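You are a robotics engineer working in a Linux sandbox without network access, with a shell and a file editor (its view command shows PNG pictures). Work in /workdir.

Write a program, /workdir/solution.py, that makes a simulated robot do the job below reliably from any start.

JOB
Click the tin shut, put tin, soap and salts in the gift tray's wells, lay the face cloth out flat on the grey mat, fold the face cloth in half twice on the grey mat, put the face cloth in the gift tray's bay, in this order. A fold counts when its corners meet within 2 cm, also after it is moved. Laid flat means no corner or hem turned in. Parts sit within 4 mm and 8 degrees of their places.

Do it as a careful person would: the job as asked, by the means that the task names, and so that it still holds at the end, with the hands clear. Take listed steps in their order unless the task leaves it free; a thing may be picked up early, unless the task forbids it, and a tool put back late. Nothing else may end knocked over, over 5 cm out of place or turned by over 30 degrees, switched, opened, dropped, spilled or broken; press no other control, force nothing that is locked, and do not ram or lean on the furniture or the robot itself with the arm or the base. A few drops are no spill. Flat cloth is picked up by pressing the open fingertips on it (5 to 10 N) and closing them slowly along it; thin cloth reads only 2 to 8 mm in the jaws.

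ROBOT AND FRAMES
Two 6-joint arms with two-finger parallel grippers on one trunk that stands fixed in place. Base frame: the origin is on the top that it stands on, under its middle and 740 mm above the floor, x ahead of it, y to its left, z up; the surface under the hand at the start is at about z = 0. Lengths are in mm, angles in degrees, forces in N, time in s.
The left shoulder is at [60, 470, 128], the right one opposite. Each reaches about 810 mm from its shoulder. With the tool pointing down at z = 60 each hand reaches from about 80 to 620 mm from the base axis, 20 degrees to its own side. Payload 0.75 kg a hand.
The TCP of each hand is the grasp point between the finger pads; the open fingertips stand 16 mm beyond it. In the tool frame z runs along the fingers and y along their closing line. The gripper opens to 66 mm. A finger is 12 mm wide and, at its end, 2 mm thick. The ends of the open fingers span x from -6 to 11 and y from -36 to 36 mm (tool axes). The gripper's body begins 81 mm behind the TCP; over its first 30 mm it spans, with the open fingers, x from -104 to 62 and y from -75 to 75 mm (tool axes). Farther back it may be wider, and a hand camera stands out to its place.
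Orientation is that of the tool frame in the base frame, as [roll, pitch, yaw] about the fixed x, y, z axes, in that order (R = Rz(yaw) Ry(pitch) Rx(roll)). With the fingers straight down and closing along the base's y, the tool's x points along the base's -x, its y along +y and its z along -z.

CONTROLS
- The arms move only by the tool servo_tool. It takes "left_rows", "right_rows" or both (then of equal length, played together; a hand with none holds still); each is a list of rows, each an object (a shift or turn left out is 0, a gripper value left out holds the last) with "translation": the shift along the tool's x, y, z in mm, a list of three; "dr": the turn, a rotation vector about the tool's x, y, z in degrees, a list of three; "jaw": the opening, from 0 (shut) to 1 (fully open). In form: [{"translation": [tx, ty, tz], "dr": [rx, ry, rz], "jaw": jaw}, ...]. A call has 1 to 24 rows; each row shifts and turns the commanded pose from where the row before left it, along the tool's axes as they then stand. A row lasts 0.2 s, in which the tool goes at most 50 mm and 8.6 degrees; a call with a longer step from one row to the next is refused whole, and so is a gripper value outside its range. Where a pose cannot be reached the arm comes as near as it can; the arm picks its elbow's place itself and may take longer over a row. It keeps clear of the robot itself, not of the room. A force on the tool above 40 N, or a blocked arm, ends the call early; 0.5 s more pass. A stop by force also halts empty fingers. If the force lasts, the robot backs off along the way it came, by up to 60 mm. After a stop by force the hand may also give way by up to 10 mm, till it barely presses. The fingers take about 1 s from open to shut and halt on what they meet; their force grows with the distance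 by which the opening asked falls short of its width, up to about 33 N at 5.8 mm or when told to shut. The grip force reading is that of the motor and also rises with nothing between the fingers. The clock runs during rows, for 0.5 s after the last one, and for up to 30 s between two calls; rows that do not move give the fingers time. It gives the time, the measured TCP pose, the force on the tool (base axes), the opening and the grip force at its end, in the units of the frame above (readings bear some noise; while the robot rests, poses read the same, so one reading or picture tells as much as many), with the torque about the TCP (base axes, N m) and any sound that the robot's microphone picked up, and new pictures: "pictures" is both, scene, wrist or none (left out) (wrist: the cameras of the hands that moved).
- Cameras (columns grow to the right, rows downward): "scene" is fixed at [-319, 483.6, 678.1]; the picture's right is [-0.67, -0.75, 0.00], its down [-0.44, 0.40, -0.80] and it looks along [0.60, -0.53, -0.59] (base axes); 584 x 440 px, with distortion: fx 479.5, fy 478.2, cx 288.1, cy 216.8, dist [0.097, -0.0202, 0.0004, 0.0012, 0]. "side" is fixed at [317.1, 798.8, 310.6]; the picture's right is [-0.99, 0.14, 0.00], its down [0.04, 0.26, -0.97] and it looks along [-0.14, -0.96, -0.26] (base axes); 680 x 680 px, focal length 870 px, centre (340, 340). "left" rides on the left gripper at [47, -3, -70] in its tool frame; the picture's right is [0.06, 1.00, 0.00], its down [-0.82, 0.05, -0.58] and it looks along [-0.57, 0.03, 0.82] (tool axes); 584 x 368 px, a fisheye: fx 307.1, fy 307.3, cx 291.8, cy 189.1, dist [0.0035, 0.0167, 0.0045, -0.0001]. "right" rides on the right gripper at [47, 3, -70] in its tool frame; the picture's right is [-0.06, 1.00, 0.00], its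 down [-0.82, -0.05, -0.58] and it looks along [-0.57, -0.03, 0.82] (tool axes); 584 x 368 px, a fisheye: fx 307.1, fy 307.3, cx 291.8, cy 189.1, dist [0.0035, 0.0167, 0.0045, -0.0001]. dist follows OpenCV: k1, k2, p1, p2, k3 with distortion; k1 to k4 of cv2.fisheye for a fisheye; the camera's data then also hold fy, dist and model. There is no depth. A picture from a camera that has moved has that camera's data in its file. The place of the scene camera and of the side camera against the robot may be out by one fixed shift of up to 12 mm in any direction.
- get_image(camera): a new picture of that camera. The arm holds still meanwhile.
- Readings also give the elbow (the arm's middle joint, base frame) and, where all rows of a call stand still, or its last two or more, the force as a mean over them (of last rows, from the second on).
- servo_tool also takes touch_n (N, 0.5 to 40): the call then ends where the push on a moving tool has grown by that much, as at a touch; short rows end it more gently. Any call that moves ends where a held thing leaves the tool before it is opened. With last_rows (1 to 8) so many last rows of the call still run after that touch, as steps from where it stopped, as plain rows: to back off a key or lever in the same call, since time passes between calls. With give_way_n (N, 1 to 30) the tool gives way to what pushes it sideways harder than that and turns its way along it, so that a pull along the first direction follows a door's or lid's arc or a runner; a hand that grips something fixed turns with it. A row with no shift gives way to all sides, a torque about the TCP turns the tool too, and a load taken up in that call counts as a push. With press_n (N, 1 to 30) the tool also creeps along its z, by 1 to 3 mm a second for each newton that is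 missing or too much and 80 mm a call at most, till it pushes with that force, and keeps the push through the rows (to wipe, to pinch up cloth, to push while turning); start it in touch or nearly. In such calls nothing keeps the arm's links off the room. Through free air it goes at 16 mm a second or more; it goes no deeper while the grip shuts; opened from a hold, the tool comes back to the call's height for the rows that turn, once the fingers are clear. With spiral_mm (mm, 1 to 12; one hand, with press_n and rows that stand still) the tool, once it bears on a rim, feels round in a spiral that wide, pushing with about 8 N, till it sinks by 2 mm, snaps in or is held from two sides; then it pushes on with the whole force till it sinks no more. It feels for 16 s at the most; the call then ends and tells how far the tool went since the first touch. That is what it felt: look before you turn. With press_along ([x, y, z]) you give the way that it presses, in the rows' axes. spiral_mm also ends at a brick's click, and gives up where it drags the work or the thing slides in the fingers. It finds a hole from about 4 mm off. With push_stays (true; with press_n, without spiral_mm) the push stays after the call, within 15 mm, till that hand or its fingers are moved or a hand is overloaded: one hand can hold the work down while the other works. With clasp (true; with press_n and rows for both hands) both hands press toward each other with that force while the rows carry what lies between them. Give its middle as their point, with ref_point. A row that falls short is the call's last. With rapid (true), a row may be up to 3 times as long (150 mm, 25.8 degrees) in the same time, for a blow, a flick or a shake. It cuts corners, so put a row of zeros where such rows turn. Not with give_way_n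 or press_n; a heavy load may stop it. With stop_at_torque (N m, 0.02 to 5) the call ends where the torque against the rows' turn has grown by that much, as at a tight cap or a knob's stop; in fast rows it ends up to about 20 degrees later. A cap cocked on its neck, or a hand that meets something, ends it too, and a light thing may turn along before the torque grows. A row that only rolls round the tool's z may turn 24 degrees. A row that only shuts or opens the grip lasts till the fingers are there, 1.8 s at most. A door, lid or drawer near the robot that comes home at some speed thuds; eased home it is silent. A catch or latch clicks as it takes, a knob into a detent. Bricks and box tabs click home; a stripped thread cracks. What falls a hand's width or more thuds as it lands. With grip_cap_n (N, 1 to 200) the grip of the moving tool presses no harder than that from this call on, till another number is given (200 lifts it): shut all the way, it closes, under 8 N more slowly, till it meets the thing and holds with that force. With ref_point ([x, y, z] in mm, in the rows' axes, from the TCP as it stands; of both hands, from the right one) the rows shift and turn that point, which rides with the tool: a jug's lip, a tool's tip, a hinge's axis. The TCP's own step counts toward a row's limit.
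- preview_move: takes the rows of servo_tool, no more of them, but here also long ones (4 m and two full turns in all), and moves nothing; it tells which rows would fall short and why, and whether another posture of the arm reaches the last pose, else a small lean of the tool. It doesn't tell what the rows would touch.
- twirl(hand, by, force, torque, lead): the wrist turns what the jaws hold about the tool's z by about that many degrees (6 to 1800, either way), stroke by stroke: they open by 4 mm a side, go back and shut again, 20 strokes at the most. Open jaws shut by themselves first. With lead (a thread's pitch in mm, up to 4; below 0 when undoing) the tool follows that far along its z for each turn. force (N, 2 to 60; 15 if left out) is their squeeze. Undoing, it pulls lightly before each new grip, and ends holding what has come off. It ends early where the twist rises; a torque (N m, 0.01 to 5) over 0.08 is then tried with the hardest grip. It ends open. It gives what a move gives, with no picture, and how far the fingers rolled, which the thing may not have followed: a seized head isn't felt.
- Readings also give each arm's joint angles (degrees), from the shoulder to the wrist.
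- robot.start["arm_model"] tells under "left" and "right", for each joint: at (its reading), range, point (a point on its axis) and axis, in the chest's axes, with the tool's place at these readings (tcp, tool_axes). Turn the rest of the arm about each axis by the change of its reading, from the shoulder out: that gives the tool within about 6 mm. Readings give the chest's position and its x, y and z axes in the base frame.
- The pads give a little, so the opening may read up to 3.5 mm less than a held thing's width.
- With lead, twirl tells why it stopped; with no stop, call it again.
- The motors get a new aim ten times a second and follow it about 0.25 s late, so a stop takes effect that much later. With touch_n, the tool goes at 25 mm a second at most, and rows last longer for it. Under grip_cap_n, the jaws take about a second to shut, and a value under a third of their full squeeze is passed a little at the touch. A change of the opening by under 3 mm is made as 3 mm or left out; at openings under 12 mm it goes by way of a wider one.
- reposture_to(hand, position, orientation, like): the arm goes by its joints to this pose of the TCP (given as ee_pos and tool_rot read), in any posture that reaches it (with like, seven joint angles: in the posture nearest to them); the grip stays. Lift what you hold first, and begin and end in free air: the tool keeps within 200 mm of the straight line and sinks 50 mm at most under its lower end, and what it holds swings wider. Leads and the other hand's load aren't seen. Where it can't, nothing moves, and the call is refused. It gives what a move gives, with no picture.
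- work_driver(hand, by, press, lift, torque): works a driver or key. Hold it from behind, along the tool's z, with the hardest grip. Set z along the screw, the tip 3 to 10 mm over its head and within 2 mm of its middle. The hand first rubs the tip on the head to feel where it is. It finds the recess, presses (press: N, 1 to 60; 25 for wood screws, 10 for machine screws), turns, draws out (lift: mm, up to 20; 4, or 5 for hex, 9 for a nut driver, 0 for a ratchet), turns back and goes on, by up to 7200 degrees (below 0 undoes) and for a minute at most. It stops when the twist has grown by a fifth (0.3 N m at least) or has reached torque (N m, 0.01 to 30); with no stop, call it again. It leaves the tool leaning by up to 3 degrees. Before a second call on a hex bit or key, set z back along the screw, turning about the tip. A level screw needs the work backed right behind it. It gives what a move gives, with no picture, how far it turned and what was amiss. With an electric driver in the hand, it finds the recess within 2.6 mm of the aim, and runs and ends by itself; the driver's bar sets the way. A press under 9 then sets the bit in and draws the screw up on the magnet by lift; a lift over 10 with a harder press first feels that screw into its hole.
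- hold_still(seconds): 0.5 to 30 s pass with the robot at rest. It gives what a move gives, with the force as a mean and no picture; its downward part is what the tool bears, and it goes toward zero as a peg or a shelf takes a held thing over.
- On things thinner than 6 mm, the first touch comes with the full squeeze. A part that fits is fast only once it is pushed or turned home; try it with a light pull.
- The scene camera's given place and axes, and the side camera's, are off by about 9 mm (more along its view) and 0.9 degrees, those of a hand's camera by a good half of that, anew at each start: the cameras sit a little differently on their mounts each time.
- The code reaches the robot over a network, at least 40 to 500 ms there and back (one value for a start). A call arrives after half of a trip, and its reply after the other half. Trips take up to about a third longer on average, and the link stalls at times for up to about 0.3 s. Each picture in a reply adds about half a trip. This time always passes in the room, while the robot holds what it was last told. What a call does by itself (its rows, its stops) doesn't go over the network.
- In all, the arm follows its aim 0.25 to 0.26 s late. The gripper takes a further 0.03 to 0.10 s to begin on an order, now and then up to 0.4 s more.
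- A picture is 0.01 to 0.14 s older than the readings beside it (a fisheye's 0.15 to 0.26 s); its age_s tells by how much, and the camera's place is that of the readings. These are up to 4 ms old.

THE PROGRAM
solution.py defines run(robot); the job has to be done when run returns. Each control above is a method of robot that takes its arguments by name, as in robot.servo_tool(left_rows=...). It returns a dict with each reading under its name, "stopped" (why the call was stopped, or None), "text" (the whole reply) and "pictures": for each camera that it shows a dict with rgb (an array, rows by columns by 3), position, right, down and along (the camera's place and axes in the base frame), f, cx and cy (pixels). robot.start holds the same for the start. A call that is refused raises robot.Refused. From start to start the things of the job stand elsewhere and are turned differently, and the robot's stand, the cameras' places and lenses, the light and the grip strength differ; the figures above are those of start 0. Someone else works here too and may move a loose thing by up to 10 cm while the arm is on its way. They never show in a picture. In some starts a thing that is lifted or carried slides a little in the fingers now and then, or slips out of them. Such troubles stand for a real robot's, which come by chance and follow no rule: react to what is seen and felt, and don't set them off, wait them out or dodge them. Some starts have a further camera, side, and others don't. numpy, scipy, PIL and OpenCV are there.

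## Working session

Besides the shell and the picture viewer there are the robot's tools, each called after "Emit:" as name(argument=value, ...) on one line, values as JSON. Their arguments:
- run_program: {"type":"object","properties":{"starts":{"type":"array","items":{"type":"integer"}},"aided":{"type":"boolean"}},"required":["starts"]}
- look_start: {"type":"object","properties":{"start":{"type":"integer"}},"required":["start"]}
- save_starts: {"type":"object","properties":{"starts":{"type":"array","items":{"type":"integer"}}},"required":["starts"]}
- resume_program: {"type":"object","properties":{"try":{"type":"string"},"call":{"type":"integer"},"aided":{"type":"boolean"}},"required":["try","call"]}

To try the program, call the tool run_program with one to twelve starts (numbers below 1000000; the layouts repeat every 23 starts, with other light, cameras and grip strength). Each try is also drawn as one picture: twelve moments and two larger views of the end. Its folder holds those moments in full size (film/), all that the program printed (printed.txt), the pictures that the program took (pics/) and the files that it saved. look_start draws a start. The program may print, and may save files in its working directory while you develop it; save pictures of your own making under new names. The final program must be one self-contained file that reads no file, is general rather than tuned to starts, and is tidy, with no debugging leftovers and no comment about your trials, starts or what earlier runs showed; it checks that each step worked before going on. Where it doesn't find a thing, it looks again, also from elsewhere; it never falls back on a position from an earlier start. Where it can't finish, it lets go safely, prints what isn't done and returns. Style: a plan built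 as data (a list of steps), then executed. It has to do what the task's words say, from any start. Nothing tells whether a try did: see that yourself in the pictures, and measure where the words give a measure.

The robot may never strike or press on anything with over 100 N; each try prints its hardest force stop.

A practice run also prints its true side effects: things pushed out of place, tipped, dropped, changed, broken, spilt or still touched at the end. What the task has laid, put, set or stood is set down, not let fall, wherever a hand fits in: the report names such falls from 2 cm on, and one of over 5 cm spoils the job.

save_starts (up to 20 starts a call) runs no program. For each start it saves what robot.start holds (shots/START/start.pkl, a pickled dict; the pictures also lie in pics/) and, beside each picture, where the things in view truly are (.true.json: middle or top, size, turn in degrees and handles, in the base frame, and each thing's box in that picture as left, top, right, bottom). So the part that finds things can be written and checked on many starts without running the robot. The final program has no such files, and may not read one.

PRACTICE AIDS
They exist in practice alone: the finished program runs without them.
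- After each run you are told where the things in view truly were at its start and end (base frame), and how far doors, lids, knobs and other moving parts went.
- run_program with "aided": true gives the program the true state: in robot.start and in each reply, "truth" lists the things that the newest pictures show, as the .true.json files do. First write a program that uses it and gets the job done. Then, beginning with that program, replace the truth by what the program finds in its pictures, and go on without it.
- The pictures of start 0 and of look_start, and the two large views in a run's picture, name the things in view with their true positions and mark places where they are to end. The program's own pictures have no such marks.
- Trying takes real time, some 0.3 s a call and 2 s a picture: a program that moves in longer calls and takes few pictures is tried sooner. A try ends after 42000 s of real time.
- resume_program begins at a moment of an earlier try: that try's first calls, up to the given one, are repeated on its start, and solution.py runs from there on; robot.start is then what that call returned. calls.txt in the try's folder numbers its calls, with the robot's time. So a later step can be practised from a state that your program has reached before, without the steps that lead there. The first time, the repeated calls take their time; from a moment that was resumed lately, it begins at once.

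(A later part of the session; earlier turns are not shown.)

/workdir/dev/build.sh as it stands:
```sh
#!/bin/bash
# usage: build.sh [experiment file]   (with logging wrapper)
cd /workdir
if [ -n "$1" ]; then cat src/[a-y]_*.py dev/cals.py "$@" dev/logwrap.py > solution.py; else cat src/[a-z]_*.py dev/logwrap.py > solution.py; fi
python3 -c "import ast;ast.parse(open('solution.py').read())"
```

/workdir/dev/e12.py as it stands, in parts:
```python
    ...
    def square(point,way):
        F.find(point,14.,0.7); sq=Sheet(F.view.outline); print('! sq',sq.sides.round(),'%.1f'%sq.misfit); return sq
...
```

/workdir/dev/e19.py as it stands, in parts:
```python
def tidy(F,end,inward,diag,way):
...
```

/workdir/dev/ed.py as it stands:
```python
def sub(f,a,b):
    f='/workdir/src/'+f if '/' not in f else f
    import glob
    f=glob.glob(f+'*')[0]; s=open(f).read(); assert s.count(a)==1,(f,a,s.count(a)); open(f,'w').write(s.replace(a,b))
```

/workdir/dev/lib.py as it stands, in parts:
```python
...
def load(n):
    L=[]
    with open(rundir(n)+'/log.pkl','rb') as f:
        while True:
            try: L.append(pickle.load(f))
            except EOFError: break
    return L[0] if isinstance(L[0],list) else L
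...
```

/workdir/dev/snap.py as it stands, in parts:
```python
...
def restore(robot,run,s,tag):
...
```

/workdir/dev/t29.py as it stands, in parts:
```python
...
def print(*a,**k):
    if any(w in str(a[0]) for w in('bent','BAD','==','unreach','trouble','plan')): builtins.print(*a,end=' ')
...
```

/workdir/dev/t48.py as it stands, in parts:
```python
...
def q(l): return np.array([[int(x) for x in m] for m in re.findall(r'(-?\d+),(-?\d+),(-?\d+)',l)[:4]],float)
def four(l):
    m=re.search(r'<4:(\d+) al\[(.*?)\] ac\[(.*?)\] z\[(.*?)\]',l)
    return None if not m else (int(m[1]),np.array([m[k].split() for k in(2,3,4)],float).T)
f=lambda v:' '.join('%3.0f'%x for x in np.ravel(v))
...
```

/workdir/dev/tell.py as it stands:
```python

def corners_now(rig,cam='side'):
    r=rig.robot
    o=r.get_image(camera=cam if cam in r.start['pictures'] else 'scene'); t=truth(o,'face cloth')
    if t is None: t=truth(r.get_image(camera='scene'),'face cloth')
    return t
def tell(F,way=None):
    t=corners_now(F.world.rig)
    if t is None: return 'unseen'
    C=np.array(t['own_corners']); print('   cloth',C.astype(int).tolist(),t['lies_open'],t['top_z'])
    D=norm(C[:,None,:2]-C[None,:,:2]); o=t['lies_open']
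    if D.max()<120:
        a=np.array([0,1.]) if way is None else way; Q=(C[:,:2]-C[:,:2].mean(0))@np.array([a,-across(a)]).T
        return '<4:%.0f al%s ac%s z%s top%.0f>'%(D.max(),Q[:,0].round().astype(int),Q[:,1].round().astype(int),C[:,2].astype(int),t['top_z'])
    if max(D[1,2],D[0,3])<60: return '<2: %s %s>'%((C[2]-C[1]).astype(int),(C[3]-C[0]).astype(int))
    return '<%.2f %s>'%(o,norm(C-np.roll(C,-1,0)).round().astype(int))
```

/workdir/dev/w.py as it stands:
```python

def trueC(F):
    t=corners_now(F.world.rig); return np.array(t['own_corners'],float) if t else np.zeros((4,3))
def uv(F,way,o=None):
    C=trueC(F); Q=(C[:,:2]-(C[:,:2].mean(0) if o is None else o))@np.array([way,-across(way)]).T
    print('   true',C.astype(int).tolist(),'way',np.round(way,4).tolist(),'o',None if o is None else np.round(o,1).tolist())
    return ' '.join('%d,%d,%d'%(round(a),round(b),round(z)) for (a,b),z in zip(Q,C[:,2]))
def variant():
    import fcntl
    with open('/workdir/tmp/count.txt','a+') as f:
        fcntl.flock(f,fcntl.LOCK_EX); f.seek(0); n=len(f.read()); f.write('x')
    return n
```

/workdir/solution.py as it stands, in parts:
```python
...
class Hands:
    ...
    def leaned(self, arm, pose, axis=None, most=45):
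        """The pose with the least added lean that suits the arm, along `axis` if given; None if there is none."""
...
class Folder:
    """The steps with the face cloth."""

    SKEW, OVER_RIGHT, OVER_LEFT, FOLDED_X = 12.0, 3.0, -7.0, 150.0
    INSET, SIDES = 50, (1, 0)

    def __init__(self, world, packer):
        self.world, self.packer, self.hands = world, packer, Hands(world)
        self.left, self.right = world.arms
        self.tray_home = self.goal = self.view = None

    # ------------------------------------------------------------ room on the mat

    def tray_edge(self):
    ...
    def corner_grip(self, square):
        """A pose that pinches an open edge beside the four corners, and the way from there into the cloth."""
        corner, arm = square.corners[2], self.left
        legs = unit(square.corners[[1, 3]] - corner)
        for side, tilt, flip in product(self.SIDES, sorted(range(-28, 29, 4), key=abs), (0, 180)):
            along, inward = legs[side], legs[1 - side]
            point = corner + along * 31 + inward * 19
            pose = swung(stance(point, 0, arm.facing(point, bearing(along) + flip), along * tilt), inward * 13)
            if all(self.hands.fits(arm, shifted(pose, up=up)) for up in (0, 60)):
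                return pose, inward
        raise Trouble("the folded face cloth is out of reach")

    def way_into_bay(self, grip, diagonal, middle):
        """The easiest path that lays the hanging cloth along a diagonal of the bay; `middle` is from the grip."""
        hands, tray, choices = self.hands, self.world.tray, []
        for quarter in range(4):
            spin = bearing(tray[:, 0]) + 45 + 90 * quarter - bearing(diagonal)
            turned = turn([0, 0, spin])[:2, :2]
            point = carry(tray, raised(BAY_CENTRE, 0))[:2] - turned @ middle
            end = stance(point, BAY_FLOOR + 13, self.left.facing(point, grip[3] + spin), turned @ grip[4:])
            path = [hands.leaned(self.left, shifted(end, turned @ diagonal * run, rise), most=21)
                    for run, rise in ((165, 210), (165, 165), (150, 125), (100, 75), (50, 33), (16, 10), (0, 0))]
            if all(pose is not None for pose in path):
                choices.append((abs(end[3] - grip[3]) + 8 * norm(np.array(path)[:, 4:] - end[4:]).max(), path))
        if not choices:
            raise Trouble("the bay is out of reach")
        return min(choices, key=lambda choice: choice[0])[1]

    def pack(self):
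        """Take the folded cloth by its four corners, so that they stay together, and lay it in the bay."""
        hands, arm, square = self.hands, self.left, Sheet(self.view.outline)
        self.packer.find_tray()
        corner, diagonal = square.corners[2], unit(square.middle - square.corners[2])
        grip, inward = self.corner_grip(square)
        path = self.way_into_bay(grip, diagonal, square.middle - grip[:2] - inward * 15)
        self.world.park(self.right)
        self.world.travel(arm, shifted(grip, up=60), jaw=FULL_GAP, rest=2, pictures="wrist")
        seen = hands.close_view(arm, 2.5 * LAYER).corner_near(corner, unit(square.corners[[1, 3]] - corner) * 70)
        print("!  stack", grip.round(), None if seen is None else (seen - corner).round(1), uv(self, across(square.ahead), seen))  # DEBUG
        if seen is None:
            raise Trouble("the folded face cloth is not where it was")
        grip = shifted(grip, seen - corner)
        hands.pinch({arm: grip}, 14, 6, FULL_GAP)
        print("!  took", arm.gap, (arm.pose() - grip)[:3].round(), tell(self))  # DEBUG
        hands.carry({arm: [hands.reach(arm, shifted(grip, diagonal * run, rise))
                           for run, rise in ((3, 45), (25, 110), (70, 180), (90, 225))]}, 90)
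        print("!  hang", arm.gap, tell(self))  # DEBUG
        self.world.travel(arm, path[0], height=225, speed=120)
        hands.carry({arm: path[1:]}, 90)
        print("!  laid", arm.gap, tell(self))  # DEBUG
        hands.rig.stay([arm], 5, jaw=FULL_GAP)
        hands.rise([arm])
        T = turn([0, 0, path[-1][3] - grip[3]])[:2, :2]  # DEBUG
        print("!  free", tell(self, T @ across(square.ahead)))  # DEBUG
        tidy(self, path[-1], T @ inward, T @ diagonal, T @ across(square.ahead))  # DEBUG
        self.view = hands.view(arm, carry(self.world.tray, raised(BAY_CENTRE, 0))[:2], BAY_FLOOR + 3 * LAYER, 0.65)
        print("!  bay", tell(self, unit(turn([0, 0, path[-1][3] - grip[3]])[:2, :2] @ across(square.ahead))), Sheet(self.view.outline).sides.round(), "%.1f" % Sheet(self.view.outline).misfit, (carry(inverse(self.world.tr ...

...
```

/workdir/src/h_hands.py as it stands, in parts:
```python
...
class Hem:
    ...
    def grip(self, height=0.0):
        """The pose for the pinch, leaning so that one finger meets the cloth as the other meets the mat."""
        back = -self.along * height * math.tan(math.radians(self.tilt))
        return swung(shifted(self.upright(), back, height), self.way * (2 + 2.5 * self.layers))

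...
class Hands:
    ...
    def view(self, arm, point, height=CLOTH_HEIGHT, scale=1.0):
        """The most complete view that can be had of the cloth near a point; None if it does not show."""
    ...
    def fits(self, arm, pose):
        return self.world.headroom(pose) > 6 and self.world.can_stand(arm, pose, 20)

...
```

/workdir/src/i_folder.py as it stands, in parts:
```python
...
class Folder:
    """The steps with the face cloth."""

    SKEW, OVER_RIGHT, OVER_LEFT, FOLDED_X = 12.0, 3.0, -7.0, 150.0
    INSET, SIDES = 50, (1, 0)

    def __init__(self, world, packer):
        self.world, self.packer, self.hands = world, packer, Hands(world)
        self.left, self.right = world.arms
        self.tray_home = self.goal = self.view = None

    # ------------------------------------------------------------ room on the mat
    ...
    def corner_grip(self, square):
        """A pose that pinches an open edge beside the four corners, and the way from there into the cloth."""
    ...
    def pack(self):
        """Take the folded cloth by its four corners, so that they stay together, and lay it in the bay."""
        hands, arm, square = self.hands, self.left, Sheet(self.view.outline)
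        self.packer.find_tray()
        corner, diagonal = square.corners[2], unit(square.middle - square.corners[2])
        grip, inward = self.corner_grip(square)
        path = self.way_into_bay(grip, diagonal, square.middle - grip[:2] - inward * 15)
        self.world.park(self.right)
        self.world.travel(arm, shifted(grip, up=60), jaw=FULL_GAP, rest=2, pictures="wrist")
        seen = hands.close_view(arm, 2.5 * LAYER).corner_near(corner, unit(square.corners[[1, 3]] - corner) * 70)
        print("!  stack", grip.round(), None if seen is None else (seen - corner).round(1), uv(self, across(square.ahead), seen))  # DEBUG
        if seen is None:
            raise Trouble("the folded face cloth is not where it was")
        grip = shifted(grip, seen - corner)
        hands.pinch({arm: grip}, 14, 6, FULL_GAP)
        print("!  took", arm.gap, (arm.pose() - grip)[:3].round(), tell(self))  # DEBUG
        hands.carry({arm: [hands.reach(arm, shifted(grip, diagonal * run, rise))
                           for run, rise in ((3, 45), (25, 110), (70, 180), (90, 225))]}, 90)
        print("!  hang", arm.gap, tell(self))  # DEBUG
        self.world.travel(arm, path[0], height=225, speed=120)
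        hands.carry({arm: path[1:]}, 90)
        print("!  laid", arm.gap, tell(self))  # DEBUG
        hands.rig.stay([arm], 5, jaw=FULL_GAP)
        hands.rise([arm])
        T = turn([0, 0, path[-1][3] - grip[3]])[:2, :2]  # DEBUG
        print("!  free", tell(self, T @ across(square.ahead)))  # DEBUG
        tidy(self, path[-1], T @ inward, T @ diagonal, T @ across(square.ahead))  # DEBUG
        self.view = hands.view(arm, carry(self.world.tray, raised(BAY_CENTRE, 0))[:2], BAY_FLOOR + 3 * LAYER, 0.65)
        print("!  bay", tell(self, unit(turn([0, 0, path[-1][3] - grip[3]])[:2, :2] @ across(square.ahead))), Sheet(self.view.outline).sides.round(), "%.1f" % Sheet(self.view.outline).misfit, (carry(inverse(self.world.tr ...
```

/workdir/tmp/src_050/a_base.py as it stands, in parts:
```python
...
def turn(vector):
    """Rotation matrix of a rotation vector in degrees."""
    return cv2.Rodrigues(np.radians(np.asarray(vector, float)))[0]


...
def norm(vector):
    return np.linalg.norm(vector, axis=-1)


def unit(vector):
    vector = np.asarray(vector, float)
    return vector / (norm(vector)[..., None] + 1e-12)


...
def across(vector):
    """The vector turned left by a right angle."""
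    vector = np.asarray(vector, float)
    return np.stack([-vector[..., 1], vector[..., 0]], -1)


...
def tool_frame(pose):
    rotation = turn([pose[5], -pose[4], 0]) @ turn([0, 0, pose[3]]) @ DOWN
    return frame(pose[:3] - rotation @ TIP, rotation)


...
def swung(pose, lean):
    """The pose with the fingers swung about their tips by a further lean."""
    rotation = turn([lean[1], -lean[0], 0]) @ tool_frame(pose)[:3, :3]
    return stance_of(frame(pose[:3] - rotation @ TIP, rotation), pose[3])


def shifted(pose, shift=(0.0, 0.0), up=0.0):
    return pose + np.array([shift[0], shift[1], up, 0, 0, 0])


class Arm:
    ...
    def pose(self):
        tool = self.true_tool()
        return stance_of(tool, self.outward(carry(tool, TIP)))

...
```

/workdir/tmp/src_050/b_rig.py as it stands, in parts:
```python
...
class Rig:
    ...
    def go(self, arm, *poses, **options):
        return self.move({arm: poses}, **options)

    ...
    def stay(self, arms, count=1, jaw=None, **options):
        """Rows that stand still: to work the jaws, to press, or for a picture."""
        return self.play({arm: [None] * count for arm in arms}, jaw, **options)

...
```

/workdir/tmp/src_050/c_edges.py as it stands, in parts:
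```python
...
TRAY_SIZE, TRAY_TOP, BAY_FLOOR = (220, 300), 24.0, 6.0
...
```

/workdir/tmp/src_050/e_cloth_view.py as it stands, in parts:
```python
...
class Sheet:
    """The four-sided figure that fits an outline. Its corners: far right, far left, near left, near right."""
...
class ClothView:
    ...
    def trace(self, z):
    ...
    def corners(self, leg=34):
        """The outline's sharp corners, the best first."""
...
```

```bash
cd /workdir; for s in 106 104 75 99; do echo == $s; sed -n '/snap 9/,/! *bay/p' runs/051_start$s/trace.txt | grep -v '^   ' | cut -c1-200 | tail -22; done; T=laid,free python3 dev/t48.py 51
```

```text
== 106
#199 get_image side
!  laid 9.2 <4:14 al[-6  6  7 -6] ac[ 1 -5  4  0] z[67 47 35 31] top67>
#200 t457.8 w1727 L [326.2 310.6  40.6] F[ 1. -0.  0.] g65.9/0  
#201 t458.9 w1746 L [323.7 318.6  80.9] F[ 1. -0. -6.] g65.9/0  
#202 get_image side
!  free <4:25 al[-2  5  6 -8] ac[-6 -8  1 13] z[28 17  9 11] top44>
#203 t460.9 w1763 L [338.6 308.3  88.6] F[-5.  4. -1.] g0.0/23  
#204 t462.3 w1767 L [336.8 309.1  60.3] F[1. 1. 3.] g0.0/24  
#205 t464.0 w1785 L [338.2 307.8  43.7] F[0. 1. 3.] g0.0/23  
#206 t465.2 w1799 L [337.4 307.   87.9] F[ 1. -0. -5.] g0.0/22  
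#207 get_image side
!  pat 28 3 <4:25 al[-2  6  5 -9] ac[-6 -8  1 13] z[28 17  9 11] top44>
#208 t467.5 w1819 L [348.8 257.8  51.6] F[-0. -0.  4.] g0.0/23  
#209 t470.3 w1856 L [335.2 325.5  42.4] F[ 7. -5.  0.] g0.0/23  
#210 t471.5 w1864 L [336.5 328.5  92.3] F[ 2. -1. -5.] g0.0/23  
#211 get_image side
!  swept 27 <4:50 al[ -1   9   6 -14] ac[-23 -12  10  25] z[10  9  9  9] top55>
#212 t477.1 w1881 L [343.2 287.5 189.6] F[ 2. -0. -3.] g65.6/0  
#213 t480.7 w1893 L [339.9 259.4 225.1] F[ 2. -1. -2.] g65.6/0 ['left'] 
#214 t483.5 w1902 L [340.5 258.7 226.4] F[ 3. -2. -0.] g0.0/25 ['left'] 
#215 get_image side
!  bay <4:50 al[ -1   9   6 -14] ac[-23 -12  10  25] z[10  9  9  9] top55> [119. 129. 147. 142.] 8.5 [ 16. -23.]
== 104
#179 get_image side
!  laid 9.0 <4:12 al[-4 -2  7 -1] ac[ 5 -1  0 -3] z[63 39 42 23] top63>
#180 t398.1 w1570 L [144.1 228.5  37.9] F[-0. -1. -1.] g65.9/0  
#181 t399.3 w1580 L [142.4 230.9  85.5] F[ 1.  0. -5.] g65.9/0  
#182 get_image side
!  free <4:20 al[-5 -1  5  1] ac[-2 -9  1 11] z[29 19 15  9] top43>
#183 t401.3 w1587 L [153.9 234.2  90.2] F[-2.  5. -2.] g0.0/25  
#184 t402.8 w1589 L [155.6 233.5  61.3] F[-0. -1.  3.] g0.0/24  
#185 t404.6 w1598 L [155.4 233.   43.9] F[ 1. -1.  3.] g0.0/24  
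#186 t405.8 w1605 L [155.7 233.7  90.2] F[-1. -0. -4.] g0.0/24  
#187 get_image side
!  pat 27 3 <4:20 al[-5 -1  5  1] ac[-3 -9  1 11] z[29 19 15  9] top43>
#188 t408.2 w1610 L [199.2 206.9  55.6] F[ 0. -1.  4.] g0.0/24  
#189 t411.1 w1623 L [139.2 245.9  46.9] F[ 2. -4. -1.] g0.0/25  
#190 t412.3 w1627 L [139.5 246.8  97.6] F[ 1. -1. -6.] g0.0/24  
#191 get_image side
!  swept 30 <4:20 al[-5 -1  5  1] ac[-3 -9  1 11] z[29 19 15  9] top43>
#192 t417.9 w1636 L [177.5 202.8 210.9] F[-1.  0. -4.] g66.0/0  
#193 t419.2 w1639 L [180.6 198.5 214.1] F[-3.  4. -2.] g66.0/0 ['left'] 
#194 t421.9 w1644 L [181.4 197.2 214.8] F[-3.  5. -2.] g0.0/27 ['left'] 
#195 get_image side
!  bay <4:20 al[-5 -1  5  1] ac[-3 -9  1 11] z[29 19 15  9] top43> [141. 143. 130. 136.] 6.4 [8. 2.]
== 75
#204 get_image side
!  laid 8.8 <4:11 al[-5 -3  5  4] ac[ 4 -3  0  0] z[66 57 43 31] top66>
#205 t462.7 w1721 L [189.7 252.4  38.4] F[ 2. -6. -2.] g66.0/0  stops so far: 1, the hardest at 47 N
#206 t463.9 w1745 L [187.  255.8  85.5] F[ 0. -0. -5.] g66.0/0  stops so far: 1, the hardest at 47 N
#207 get_image side
!  free <4:19 al[-7  0  4  3] ac[-6 -5  0 11] z[28 19 15  9] top55>
#208 t465.8 w1755 L [203.6 260.1  88. ] F[-3.  4. -2.] g0.0/24  stops so far: 1, the hardest at 47 N
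#209 t467.2 w1759 L [204.1 260.2  57.7] F[ 0. -1.  3.] g0.0/24  stops so far: 1, the hardest at 47 N
#210 t469.0 w1772 L [203.  259.8  40.1] F[ 1. -0.  4.] g0.0/24  stops so far: 1, the hardest at 47 N
#211 t470.2 w1784 L [203.8 259.5  88.6] F[ 0. -0. -5.] g0.0/24  stops so far: 1, the hardest at 47 N
#212 get_image side
!  pat 26 4 <4:20 al[-7  0  3  3] ac[-6 -5  0 11] z[28 19 15  9] top55>
#213 t472.5 w1796 L [245.7 230.   52.2] F[ 1. -0.  4.] g0.0/24  stops so far: 1, the hardest at 47 N
#214 t475.3 w1828 L [190.4 274.1  45.5] F[ 4. -4. -0.] g0.0/24  stops so far: 1, the hardest at 47 N
#215 t476.5 w1834 L [188.5 274.3  95.6] F[ 1.  0. -5.] g0.0/24  stops so far: 1, the hardest at 47 N
#216 get_image side
!  swept 31 <4:21 al[-7  1  4  3] ac[-6 -5  0 11] z[27 19 15  9] top55>
#217 t482.1 w1842 L [221.4 231.4 205.4] F[-0. -1. -4.] g65.6/0  stops so far: 1, the hardest at 47 N
#218 t483.9 w1846 L [227.2 221.4 224. ] F[-3.  3. -3.] g65.6/0 ['left'] stops so far: 1, the hardest at 47 N
#219 t486.5 w1850 L [227.4 220.9 224.6] F[-1.  1. -2.] g0.0/24 ['left'] stops so far: 1, the hardest at 47 N
#220 get_image side
!  bay <4:21 al[-7  1  4  3] ac[-6 -5  0 11] z[27 19 15  9] top55> [136. 138. 134. 141.] 4.5 [-6.  9.]
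== 99
#181 get_image side
!  laid 8.5 <4:15 al[-4  8  1 -6] ac[ 3  3 -3 -3] z[47 43 42 37] top51>
#182 t455.7 w1770 L [198.4 264.5  36.6] F[ 1. -3.  0.] g66.0/0  
#183 t457.0 w1778 L [194.  266.   80.3] F[-0. -2. -5.] g66.0/0  
#184 get_image side
!  free <4:17 al[-2  8  0 -7] ac[ 8  2 -4 -6] z[29 18 15 11] top38>
#185 t459.4 w1783 L [211.6 259.1  91.2] F[-5.  4. -1.] g0.0/23  
#186 t460.9 w1785 L [212.7 261.2  62.2] F[-0. -1.  3.] g0.0/23  
#187 t462.9 w1793 L [214.6 260.2  44.7] F[-0. -0.  3.] g0.0/23  
#188 t464.2 w1799 L [210.4 262.3  91.3] F[ 1. -1. -4.] g0.0/23  
#189 get_image side
!  pat 27 3 <4:17 al[-2  8  1 -7] ac[ 5  3 -3 -5] z[29 18 15 11] top38>
#190 t467.0 w1806 L [255.2 229.6  52.9] F[-0. -1.  4.] g0.0/23  
#191 t469.9 w1826 L [200.2 274.9  45.5] F[ 4. -5. -0.] g0.0/24  
#192 t471.3 w1833 L [199.  274.3  96.2] F[ 0. -0. -5.] g0.0/24  
#193 get_image side
!  swept 28 <4:22 al[-3  8  2 -8] ac[-10  -3   2  11] z[24 18 12  9] top45>
#194 t477.2 w1843 L [234.3 223.6 210.4] F[-1.  2. -3.] g66.0/0  
#195 t479.2 w1846 L [240.4 213.6 226.9] F[-2.  2. -2.] g66.0/0 ['left'] 
#196 t482.1 w1850 L [241.5 213.  227.8] F[-4.  2. -0.] g0.0/25 ['left'] 
#197 get_image side
!  bay <4:22 al[-3  8  2 -8] ac[-10  -3   2  11] z[24 18 12  9] top45> [129. 142. 144. 142.] 6.0 [ 8. -9.]
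start variant         | fold1 R(s,x) L(s,x) | max c0-c1 | c2-c3 | mov-lie  z0 || bay max ...
 74 14 -1 -3 21     | 13  13   8  -7 || 23:  -8   7 |  8   3 |-14   3 z26 || 22:   0  12 |  0 -12 | -8   8 z61 || 22:  -7   7 | 11   3 |-13   3 z37
 75 12 3 -7 25      | 11   5   8  -8 || 11:  -1   0 |  8   6 | -4   2 z22 || 11:  -2   7 |  1   0 | -8   0 z66 || 19:  -7  -1 |  1 -11 | -7 -11 z28
 88 17 3 -7 21      | 18   8  15 -20 || 23:   1   4 | 15  16 | -1  -2 z24 || 15:  14   4 |  9  -6 |  4   1 z60 || 23:   3   4 | 19  13 |  5  -2 z36 trouble the first fold's corners do not meet
 93 17 3 -7 21      | 23  15  14 -21 || 28:  -3   6 | 20  20 |  8   4 z20 || 24:  -5   9 | 22   6 | 10   6 z48 || 25:   1  12 | 20  11 | 12  -0 z23 trouble the first fold's corners do not meet
 94 14 -1 -3 21     |271 -34 275  -2 || 31: -25 -17 |-10 -15 |  6   1 z15 || 26: -24   9 | -6   3 |  1  -7 z57 || 25: -20 -15 |-11 -13 |  4  -3 z28 trouble the first fold's corners do not meet trouble the second fold's corners do not meet
 96 14 -1 -3 25     |272   2 275  23 || 99:  -1 -37 | 45   8 | 25  64 z19
 99 12 3 -7 21      | 10   2   5 -14 || 27: -13  -2 |  7  14 |  3  16 z22 || 15: -12   0 |  7   0 |  4   6 z47 || 17: -10   6 |  7   2 |  6  10 z29
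101 17 3 -7 25      | 20  13  13 -22 || 33:  -2   8 | 14  19 |  2  18 z24 || 22:   1   4 | 18 -13 | 10   2 z36 || 40:   0  13 | 17  19 |  6  21 z29
104 12 3 -7 25      | 11   5   7 -10 || 18:  -7   3 |  7   9 | -9  -5 z24 || 12:  -2   6 |  8   3 | -6   4 z63 || 20:  -4   7 |  4 -10 | -6 -12 z29
106 12 3 -7 21      | 12   7   9 -13 || 16: -11   5 | 10  12 | -0   2 z23 || 14: -12   6 | 13   4 | -0  -4 z67 || 25:  -7   2 | 14 -12 |  2 -14 z28
107 14 -1 -3 25     | 20  15  16 -15 || 25:  -5   8 | 19  11 |  9  10 z25 || 18:   0   8 |  7 -16 | 10   0 z49 || 23:  -1  10 | 14   7 | 10   8 z31 trouble the gift tray would not slide
109 17 3 -7 25      |265  41 274   8 || 19:   5  -4 |-15 -11 |  5   4 z13 || 16:   2   1 |-10  -4 | 10   2 z59 || 14:   2  -6 |-12   6 |  4  -2 z27 trouble the gift tray would not slide
```

```bash
cd /workdir; python3 - <<'E'
exec(open('/workdir/dev/ed.py').read())
sub('i_','12.0, 3.0, -7.0, 150.0','10.0, 4.0, -7.0, 150.0')
sub('i_',"        tidy(self, path[-1], T @ inward, T @ diagonal, T @ across(square.ahead))  # DEBUG\n","")
E
cat > dev/e23.py <<'E'

def run(robot):
    n=variant(); v=dict(VAR[n]); F=restore(robot,51,v.pop('S'),'9'); H,arm=F.hands,F.left; rig=H.rig
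    sq=Sheet(F.view.outline); diag=unit(sq.middle-sq.corners[2]); grip,inward=F.corner_grip(sq)
    for a in F.world.arms: a.goal=a.pose(); a.aimed=a.joints
    end=arm.goal.copy(); end[2]=BAY_FLOOR+13
    T=turn([0,0,end[3]-grip[3]])[:2,:2]; inward=T@inward; diag=T@diag; way=T@across(sq.ahead)
    print('! V',VAR[n],end.round(),inward.round(2),tell(F,way))
    lean=v.get('lean',0)
    while lean and not H.fits(arm,swung(shifted(end,up=v.get('up',0)),inward*lean)): lean-=4
    e=swung(shifted(end,-inward*v.get('out',0),up=v.get('up',0)),inward*lean)
    rig.go(arm,e,speed=50); print('! held',lean,arm.gap,tell(F,way))
    g=v.get('gap',66)
    rig.stay([arm],v.get('rows',4),jaw=np.linspace(12,g,v.get('rows',1)+1)[1:]); print('! open',tell(F,way))
    out=e-np.r_[50*tool_frame(e)[:3,2],0,0,0]
    rig.go(arm,out,swung(shifted(out,up=30),-inward*lean),speed=70,rest=2,pictures='wrist'); print('! free',tell(F,way))
ECHO=900
VAR=[dict(S=s,**v) for s in (106,104,75) for v in (dict(up=18),dict(up=12,lean=32,gap=40),dict(up=25,lean=32,gap=40,out=5))]
E
: > tmp/count.txt; dev/build.sh dev/tell.py dev/w.py dev/snap.py dev/e23.py; echo ok
```

```text
ok
```

Emit:
resume_program(try="051_start106", call=199, aided=true)

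```text
start 106: the program ran to its end; ended at 461 s after 7 calls; force stops 0; side effects: none; picture: runs/052_start106/film.png
truly, at the start (base frame, mm): scrub tin middle [348.0, 163.0, 23.0], turned 146.0 degrees; soap bar middle [319.0, 296.0, 20.0], turned 138.0 degrees; bath salt tube middle [264.0, 217.0, 37.0], turned 146.0 degrees; tin lid middle [400.0, 245.0, 12.0], turned 146.0 degrees; face cloth middle [315.0, -392.0, 22.0], its own corners [[303.0, -464.0, 8.0], [368.0, -389.0, 3.0], [295.0, -252.0, 3.0], [242.0, -471.0, 4.0]], 33% lying open; grey mat top [185.0, -110.0, 0.0], turned 90.0 degrees; gift tray's bay top [336.0, 235.0, 6.0], turned 146.0 degrees; gift tray middle [313.0, 201.0, 12.0], turned 146.0 degrees
truly, at the end (base frame, mm): scrub tin middle [310.0, 102.0, 29.0], turned 144.0 degrees; soap bar middle [248.0, 142.0, 28.0], turned 146.0 degrees; bath salt tube middle [190.0, 182.0, 37.0], turned 146.0 degrees; tin lid middle [310.0, 102.0, 44.0], turned 147.0 degrees; face cloth middle [336.0, 269.0, 21.0], its own corners [[303.0, 356.0, 28.0], [304.0, 365.0, 16.0], [314.0, 361.0, 9.0], [319.0, 344.0, 12.0]], 26% lying open; grey mat top [185.0, -110.0, 0.0], turned 90.0 degrees; gift tray's bay top [335.0, 263.0, 6.0], turned 146.0 degrees; gift tray middle [312.0, 229.0, 12.0], turned 146.0 degrees; cotton bud pot middle [675.0, -380.0, 48.0], turned -75.0 degrees; jar candle middle [665.0, -500.0, 45.0], turned -100.0 degrees
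wall 57 s | ! V {'S': 106, 'up': 18} [ 329.  310.   19. -123.   12.   -8.] [ 0.8 -0.6] <4:14 al[-5  2  8 -5] ac[ 4 -7  0  3] z[67 47 35 31] top67> / ! held 0 8.9 <4:13 al[-5  2  8 -5] ac[ 4 -7  0  4] z[73 54 42 37] top73> / ! open <4:18 al[-4  4  6 -6] ac[-1 -5 -3 10] z[55 51 26 21] top55> / ! free <4:26 al[-4  4  6 -6] ac[ -6 -10   1  14] z[28 16  9 12] top44>
```

Emit:
resume_program(try="051_start106", call=199, aided=true)

```text
start 106: the program ran to its end; ended at 462 s after 7 calls; force stops 0; side effects: none; picture: runs/053_start106/film.png
truly, at the start (base frame, mm): scrub tin middle [348.0, 163.0, 23.0], turned 146.0 degrees; soap bar middle [319.0, 296.0, 20.0], turned 138.0 degrees; bath salt tube middle [264.0, 217.0, 37.0], turned 146.0 degrees; tin lid middle [400.0, 245.0, 12.0], turned 146.0 degrees; face cloth middle [315.0, -392.0, 22.0], its own corners [[303.0, -464.0, 8.0], [368.0, -389.0, 3.0], [295.0, -252.0, 3.0], [242.0, -471.0, 4.0]], 33% lying open; grey mat top [185.0, -110.0, 0.0], turned 90.0 degrees; gift tray's bay top [336.0, 235.0, 6.0], turned 146.0 degrees; gift tray middle [313.0, 201.0, 12.0], turned 146.0 degrees
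truly, at the end (base frame, mm): scrub tin middle [310.0, 102.0, 29.0], turned 144.0 degrees; soap bar middle [248.0, 142.0, 28.0], turned 146.0 degrees; bath salt tube middle [190.0, 182.0, 37.0], turned 146.0 degrees; tin lid middle [310.0, 102.0, 44.0], turned 147.0 degrees; face cloth middle [337.0, 266.0, 21.0], its own corners [[303.0, 354.0, 27.0], [306.0, 362.0, 14.0], [315.0, 358.0, 9.0], [320.0, 340.0, 12.0]], 25% lying open; grey mat top [185.0, -110.0, 0.0], turned 90.0 degrees; gift tray's bay top [335.0, 263.0, 6.0], turned 146.0 degrees; gift tray middle [312.0, 229.0, 12.0], turned 146.0 degrees; cotton bud pot middle [675.0, -380.0, 48.0], turned -75.0 degrees; jar candle middle [665.0, -500.0, 45.0], turned -100.0 degrees
wall 55 s | ! V {'S': 106, 'up': 12, 'lean': 32, 'gap': 40} [ 329.  310.   19. -123.   12.   -8.] [ 0.8 -0.6] <4:14 al[-5  2  8 -5] ac[ 4 -7  0  3] z[67 47 35 31] top67> / ! held 16 8.9 <4:17 al[-5  2  8 -5] ac[-2 -7  2  8] z[65 43 34 30] top65> / ! open <4:17 al[-4  3  6 -5] ac[ 0 -7 -2  9] z[59 43 30 19] top59> / ! free <4:26 al[-4  5  6 -7] ac[-7 -9  1 15] z[27 14  9 12] top45>
```

Emit:
resume_program(try="051_start106", call=199, aided=true)

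```text
start 106: the program ran to its end; ended at 462 s after 7 calls; force stops 0; side effects: none; picture: runs/054_start106/film.png
truly, at the start (base frame, mm): scrub tin middle [348.0, 163.0, 23.0], turned 146.0 degrees; soap bar middle [319.0, 296.0, 20.0], turned 138.0 degrees; bath salt tube middle [264.0, 217.0, 37.0], turned 146.0 degrees; tin lid middle [400.0, 245.0, 12.0], turned 146.0 degrees; face cloth middle [315.0, -392.0, 22.0], its own corners [[303.0, -464.0, 8.0], [368.0, -389.0, 3.0], [295.0, -252.0, 3.0], [242.0, -471.0, 4.0]], 33% lying open; grey mat top [185.0, -110.0, 0.0], turned 90.0 degrees; gift tray's bay top [336.0, 235.0, 6.0], turned 146.0 degrees; gift tray middle [313.0, 201.0, 12.0], turned 146.0 degrees
truly, at the end (base frame, mm): scrub tin middle [310.0, 102.0, 29.0], turned 144.0 degrees; soap bar middle [248.0, 142.0, 28.0], turned 146.0 degrees; bath salt tube middle [190.0, 182.0, 37.0], turned 146.0 degrees; tin lid middle [310.0, 102.0, 44.0], turned 147.0 degrees; face cloth middle [335.0, 273.0, 21.0], its own corners [[303.0, 361.0, 26.0], [305.0, 369.0, 13.0], [314.0, 366.0, 9.0], [323.0, 348.0, 10.0]], 25% lying open; grey mat top [185.0, -110.0, 0.0], turned 90.0 degrees; gift tray's bay top [335.0, 263.0, 6.0], turned 146.0 degrees; gift tray middle [312.0, 229.0, 12.0], turned 146.0 degrees; cotton bud pot middle [675.0, -380.0, 48.0], turned -75.0 degrees; jar candle middle [665.0, -500.0, 45.0], turned -100.0 degrees
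wall 48 s | ! V {'S': 106, 'up': 25, 'lean': 32, 'gap': 40, 'out': 5} [ 329.  310.   19. -123.   12.   -8.] [ 0.8 -0.6] <4:14 al[-5  2  8 -5] ac[ 4 -7  0  3] z[67 47 35 31] top67> / ! held 16 8.9 <4:17 al[-4  2  7 -5] ac[-1 -8  2  7] z[78 56 47 43] top78> / ! open <4:16 al[-6  2  6 -3] ac[ 3 -7 -4  8] z[70 55 41 26] top70> / ! free <4:28 al[-4  4  6 -5] ac[ -7 -10   0  17] z[26 13  9 10] top43>
```

```bash
cd /workdir; cat tmp/count.txt; echo; ls runs | tail -5; python3 dev/t36.py 51:106 stack,took,hang,laid,free 3 1.5 100; python3 dev/t36.py 54:106 held,open,free 3 1.5 100 >/dev/null 2>&1; python3 dev/t36.py 51:106,51:104 stack,took,hang,laid,free 5 1.0 110; grep '^!' runs/051_start106/trace.txt | tail -12 | cut -c1-220
```

```text
xxx
051_start96
051_start99
052_start106
053_start106
054_start106
!  square [139. 140. 149. 137.] 3.2
!  stack [169. -91.   0. -91.  13.  -0.] [-2.1 -4.3] -10,10,23 1,5,15 1,11,10 -9,-1,4
!  took 14.3 [ 9. -1. 10.] <4:17 al[-4  5  5 -6] ac[ 8 -7 -5  3] z[50 27 15 14] top50>
!  hang 12.7 <4:19 al[  8   3  -1 -11] ac[ 5 -8 -3  5] z[236 210 200 205] top247>
!  laid 9.2 <4:14 al[-6  6  7 -6] ac[ 1 -5  4  0] z[67 47 35 31] top67>
!  free <4:25 al[-2  5  6 -8] ac[-6 -8  1 13] z[28 17  9 11] top44>
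!  pat 28 3 <4:25 al[-2  6  5 -9] ac[-6 -8  1 13] z[28 17  9 11] top44>
!  swept 27 <4:50 al[ -1   9   6 -14] ac[-23 -12  10  25] z[10  9  9  9] top55>
!  bay <4:50 al[ -1   9   6 -14] ac[-23 -12  10  25] z[10  9  9  9] top55> [119. 129. 147. 142.] 8.5 [ 16. -23.]
! step have the gift tray where it stood 484
!  tray off [  0.9 -29.5] 146.0
!  tray off [-3.  -5.3] 146.3
```

View /workdir/tmp/m1.png

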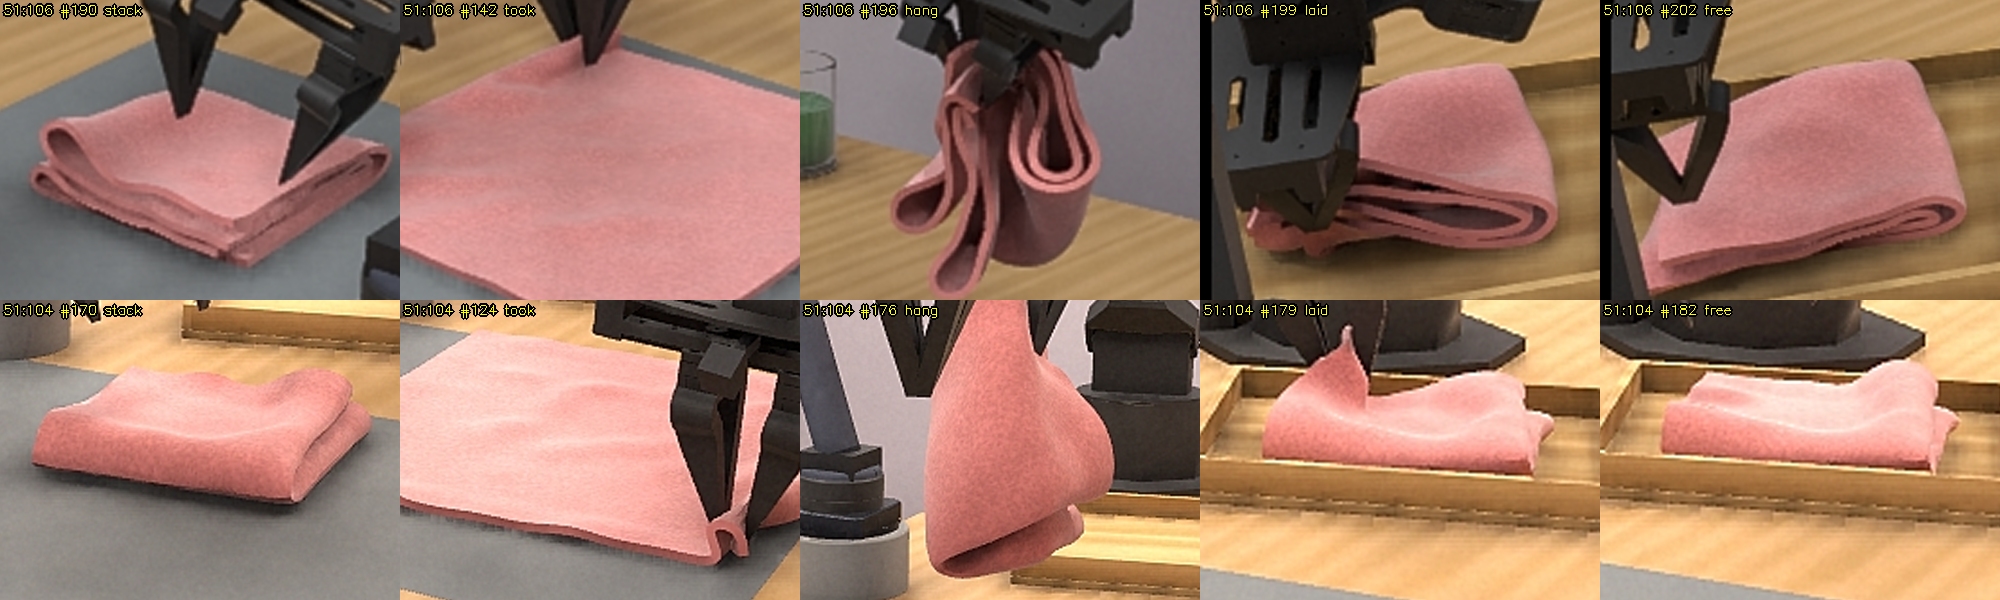

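```bash
cd /workdir; cat > dev/t49.py <<'E'
import sys,re,glob,numpy as np
exec(open('/workdir/dev/t48.py').read().split('import os')[0])
print('start | mat al | mat ac | took gap z | hang z | laid gap z | d_al | d_ac')
for run in sys.argv[1:]:
  for d in sorted(glob.glob('/workdir/runs/%03d_*'%int(run)),key=lambda d:int(d.split('start')[1])):
    T=[l[1:].strip() for l in open(d+'/trace.txt') if l.startswith('!')]; g=lambda t:[l for l in T if l.startswith(t)]
    try:
        st=g('stack')[-1]; Q=q(st); Q[:,:2]-=Q[:,:2].mean(0); tk=four(g('took')[-1])[1]; h=four(g('hang')[-1])[1]; la=four(g('laid')[-1])[1]; m,fr=four((g('free') or g('bay'))[-1])
    except Exception as e: continue
    D=np.linalg.norm(Q[:,None,:2]-Q[None,:,:2],axis=-1).max()
    print('%3s %s %2.0f>%2d|%s|%s|%4s%s|%s|%4s%s|%s|%s'%(d.split('start')[1],st.split(']')[0][7:].split()[3:4],D,m,f(Q[:,0]),f(Q[:,1]),g('took')[-1].split()[1],f(tk[:,2]),f(h[:,2]-h[:,2].min()),g('laid')[-1].split()[1],f(la[:,2]),f(fr[:,0]-Q[:,0]),f(fr[:,1]-Q[:,1])))
E
python3 dev/t49.py 50 51
```

```text
start | mat al | mat ac | took gap z | hang z | laid gap z | d_al | d_ac
 69 ['0.'] 17>22| -9   5   2   1| -4  -4   9  -2|14.3 40  41  16  11| 32  25   7   0|12.5 52  56  31  17| -2   1   3  -0| -2   1  -0   2
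 72 ['-1.'] 13>20| -6   3   4  -1| -2  -4   7  -2|13.3 48  27  19  14| 36  14   9   0|10.4 61  42  34  20|  0   6   4 -10| -4   1  -1   4
 77 ['2.'] 19>24|-11   1   5   4| -4  -5   7   1|14.9 41  35  28  15| 34  17  15   0|12.5 54  42  39  28| -2   2  -0   1| -5   2   1   3
 79 ['1.'] 17>26| -5  11  -5  -1| -5  -5   2   7| 9.9 39  32  15   3| 36  28  13   0| 8.1 47  48  27  16| -5   4   2  -1| -5  -1   2   4
 80 ['1.'] 29>37|-16   5   5   6|-10  -2  10   0|12.2 43  25  20  15| 33   9   9   0|10.8 56  38  31  25| -6   1   2   3| -2   2   0   0
 82 ['-90.'] 16>16|-10   2   5   3|  2  -4   6  -4| 9.9 48  47  33  23| 25  22   5   0| 9.0 61  61  45  36|  5  -1  -1  -2|  2  -6  -6   8
 83 ['-91.'] 32>24|-14   2  10   2| 16  -2  -2 -12|11.2 30  43  35  14| 17  23  15   0|10.3 44  57  48  28|  2   0   2  -6|-10  -2   4   6
 85 ['-89.'] 23>18|-16   6   6   4| -3  -4   6   1|11.9 48  37  29  18| 34  16   8   0|10.5 62  51  41  28|  6   0  -0  -8| -3  -3   0   6
 87 ['-91.'] 15>18| -8   6   4  -1|  2  -2   4  -3|13.6 49  27  18  14| 35   6   2   0|12.7 63  40  30  24|  1   0   0  -1| -7  -5  -2  13
 74 ['-88.'] 24>22|-12  -3  11   3|  5  -2   0  -3|13.7 47  37  19  13| 36  24   1   0|12.6 61  50  30  26|  2  -0   1  -2|  0   0   0   0
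 75 ['-94.'] 11>19| -3  -2   6  -2|  1   1   3  -4|10.0 52  44  29  19| 35  25   9   0| 8.8 66  57  43  31| -4   2  -2   5| -7  -6  -3  15
 88 ['-92.'] 23>23|  0  -1   8  -7|  1  -3   9  -8|15.2 47  31  28  17| 23  10   6   0|12.8 60  43  40  30|  4   2  -1  -5| -0  -0  -1   3
 93 ['-90.'] 28>25|  2   6   6 -14|  5  -1   8 -11| 9.6 37  34  20  22| 18  12   0  11| 8.4 48  46  30  34|  4   0  -2  -2|  1  -5  -2   6
 94 ['-89.'] 30>25| -9  15  -8   1| -8  10  -8   7|11.4 43  25  11  39| 31   6   0  24|10.1 57  36  23  51|  1  -3   1   3| -1  -4   3   1
 99 ['-89.'] 27>17| -4   8   2  -6|  7   8  -1 -15| 8.8 34  31  29  24|  9   2   1   0| 8.5 47  43  42  37|  2  -0  -2  -2|  1  -6  -3   9
101 ['-87.'] 33>40|  1   2   6  -8| 13   5   0 -19| 9.2 25  26  23  27|  8   6   0  14| 8.5 36  34  32  37|  2   1  -1  -4|  4  -1  -1  -1
104 ['-90.'] 18>20| -8  -1   8   1| -1  -4   7  -2|10.7 51  26  29  15| 32   8   7   0| 9.0 63  39  42  23|  3   0  -3   0| -1  -5  -6  13
106 ['-91.'] 16>25| -6   5   5  -5|  4  -1   5  -7|14.3 50  27  15  14| 36  10   0   5| 9.2 67  47  35  31|  4  -0   1  -3|-10  -7  -4  20
107 ['-91.'] 25>23|  2   7   5 -14|  9   1   1 -10|11.3 36  37  30  18| 12   9   2   0| 9.3 49  48  40  31|  2  -2  -3   2|  0  -2  -2   2
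109 ['81.'] 19>14|  5  -0 -10   6|  1   4  -8   3| 9.9 43  31   9  49| 23  13   0  30| 9.1 59  46  24  64| -2   1   2  -2| -5  -2  12  -5
```

```bash
cd /workdir; python3 - <<'E'
exec(open('/workdir/dev/ed.py').read())
sub('i_','''    def way_into_bay(self, grip, diagonal, middle):
        """The easiest path that lays the hanging cloth along a diagonal of the bay; `middle` is from the grip."""
        hands, tray, choices = self.hands, self.world.tray, []
        for quarter in range(4):
''','''    def way_into_bay(self, grip, inward, diagonal, middle):
        """A path that lays the hanging cloth along a diagonal of the bay; `middle` is from the grip.
        The hand leans so as to keep the bend that the pinch has made, else the layers would shift."""
        hands, tray, choices = self.hands, self.world.tray, []
        for quarter, lean in product(range(4), range(0, self.HANG + 1, 10)):
''')
sub('i_','''            path = [hands.leaned(self.left, shifted(end, turned @ diagonal * run, rise), most=21)
                    for run, rise in ((165, 210), (165, 165), (150, 125), (100, 75), (50, 33), (16, 10), (0, 0))]
            if all(pose is not None for pose in path):
                choices.append((abs(end[3] - grip[3]) + 8 * norm(np.array(path)[:, 4:] - end[4:]).max(), path))
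''','''            wished = [swung(shifted(end, turned @ diagonal * run, rise), -turned @ inward * lean * share)
                      for run, rise, share in self.LAYING]
            path = [hands.leaned(self.left, pose, most=18) for pose in wished]
            if all(pose is not None for pose in path):
                added = norm(np.subtract(path, wished)[:, 4:]).max()
                choices.append((abs(end[3] - grip[3]) + 8 * added - 5 * lean, path))
                print("   choice", quarter, lean, round(choices[-1][0]))  # DEBUG
''')
sub('i_',"path = self.way_into_bay(grip, diagonal,","path = self.way_into_bay(grip, inward, diagonal,")
sub('i_',"    INSET, SIDES = 50, (1, 0)\n","    INSET, SIDES, HANG, DEPTH = 50, (1, 0), 70, 19\n    LAYING = ((165, 210, 1), (165, 165, 1), (150, 125, 1), (100, 75, 0.7), (50, 33, 0.35), (16, 10, 0.2), (0, 0, 0.15))\n")
sub('i_',"corner + along * 31 + inward * 19","corner + along * 31 + inward * self.DEPTH")
sub('i_','''        print("!  hang", arm.gap, tell(self))  # DEBUG
''','''        print("!  hang", arm.gap, tell(self), path[0].round(), path[-1].round())  # DEBUG
''')
E
cat > dev/e24.py <<'E'

def run(robot):
    n=variant(); v=dict(VAR[n]); F=restore(robot,51,v.pop('S'),'9'); print('! V',VAR[n])
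    for k,x in v.items(): setattr(Folder,k,x)
    try: F.pack()
    except Trouble as e: print('! trouble',e)
ECHO=760
VAR=[dict(S=s,**v) for s in (106,104,75) for v in (dict(HANG=70),dict(HANG=0,DEPTH=26),dict(HANG=70,DEPTH=26))]
E
: > tmp/count.txt; dev/build.sh dev/tell.py dev/w.py dev/snap.py dev/e24.py
cat > dev/t50.py <<'E'
exec(open('/workdir/solution.py').read().split('import pickle as _pickle')[0])
import pickle,sys,time
np.set_printoptions(suppress=True,linewidth=200,precision=1)
exec(open('/workdir/dev/lib.py').read().split('def load')[0].split('exec(')[0]) if 0 else None
class R: pass
for s in map(int,sys.argv[2:]):
    f=open('/workdir/runs/%03d_start%d/log.pkl'%(int(sys.argv[1]),s),'rb'); r=R(); r.start=pickle.load(f)['out']
    F=restore(r,int(sys.argv[1]),s,'9'); sq=Sheet(F.view.outline); d=unit(sq.middle-sq.corners[2]); g,i=F.corner_grip(sq); t=time.process_time()
    import io,contextlib
    b=io.StringIO()
    with contextlib.redirect_stdout(b): p=F.way_into_bay(g,i,d,sq.middle-g[:2]-i*15)
    best={}
    for l in b.getvalue().splitlines():
        _,q,le,c=l.split(); best[q]=min(best.get(q,(1e9,)),(float(c),le))
    print(s,g.round(),p[0].round(),p[-1].round(),best,'%.1fs'%(time.process_time()-t))
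E
python3 dev/t50.py 51 106 104 75 74 88 93 99 101 107 109
```

```text
106 [169. -91.   0. -91.  13.  -0.] [442. 287. 229. -32. -31. -48.] [280. 255.  19. -32.   1.   2.] {'1': (-95.0, '30'), '2': (-291.0, '70'), '3': (-201.0, '70')} 0.8s
104 [ 160. -100.    0.  -90.   13.   -4.] [285. 145. 229. -74. -54. -19.] [143. 229.  19. -76.   3.  -3.] {'0': (-337.0, '70'), '1': (-247.0, '70'), '3': (-75.0, '40')} 2.9s
75 [ 169. -109.    0.  -94.   13.   -4.] [315. 161. 229. -82. -52. -18.] [184. 262.  19. -84.   3.  -4.] {'0': (-96.0, '40'), '1': (-292.0, '70'), '2': (-250.0, '70'), '3': (184.0, '30')} 4.4s
74 [158. -46.   0. -88.  13.   1.] [380. 328. 229.  15.  15. -55.] [295. 187.  19.  15.  -1.   2.] {'0': (67.0, '30'), '1': (-75.0, '40'), '2': (-143.0, '60'), '3': (-247.0, '70')} 5.1s
88 [171. -70.   0. -92.  13.  -1.] [280. 204. 229. -67. -53. -21.] [128. 270.  19. -67.   2.   1.] {'1': (-111.0, '40'), '2': (-325.0, '70'), '3': (-115.0, '70')} 2.1s
93 [163. -83.   0. -90.  13.  -1.] [370. 210. 229.  -0.  -4. -57.] [249.  98.  19.  -0.   0.   2.] {'0': (28.0, '40'), '1': (-36.0, '30'), '2': (-28.0, '20'), '3': (-260.0, '70')} 3.9s
99 [162. -98.   0. -89.  13.  -1.] [315. 309. 229.   7.   1. -57.] [208. 184.  19.   7.  -0.   2.] {'0': (-116.0, '40'), '1': (-200.0, '70'), '2': (-254.0, '70'), '3': (134.0, '20')} 4.1s
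101 [ 160. -100.    0.  -87.   13.   -0.] [329. 250. 229. -45. -43. -38.] [164. 252.  19. -45.   2.   2.] {'0': (-128.0, '40'), '1': (-308.0, '70'), '2': (6.0, '30')} 2.5s
107 [162. -83.   0. -91.  13.  -1.] [409. 196. 229. -42. -42. -38.] [244. 198.  19. -42.   2.   2.] {'0': (-212.0, '70'), '2': (-60.0, '30'), '3': (-302.0, '70')} 1.6s
109 [ 177. -106.    0.   81.   13.   -2.] [198. 201. 229. -44.  38.  42.] [363. 205.  19. -44.  -2.  -2.] {'0': (-225.0, '70'), '1': (-67.0, '30'), '3': (-135.0, '70')} 0.5s
```

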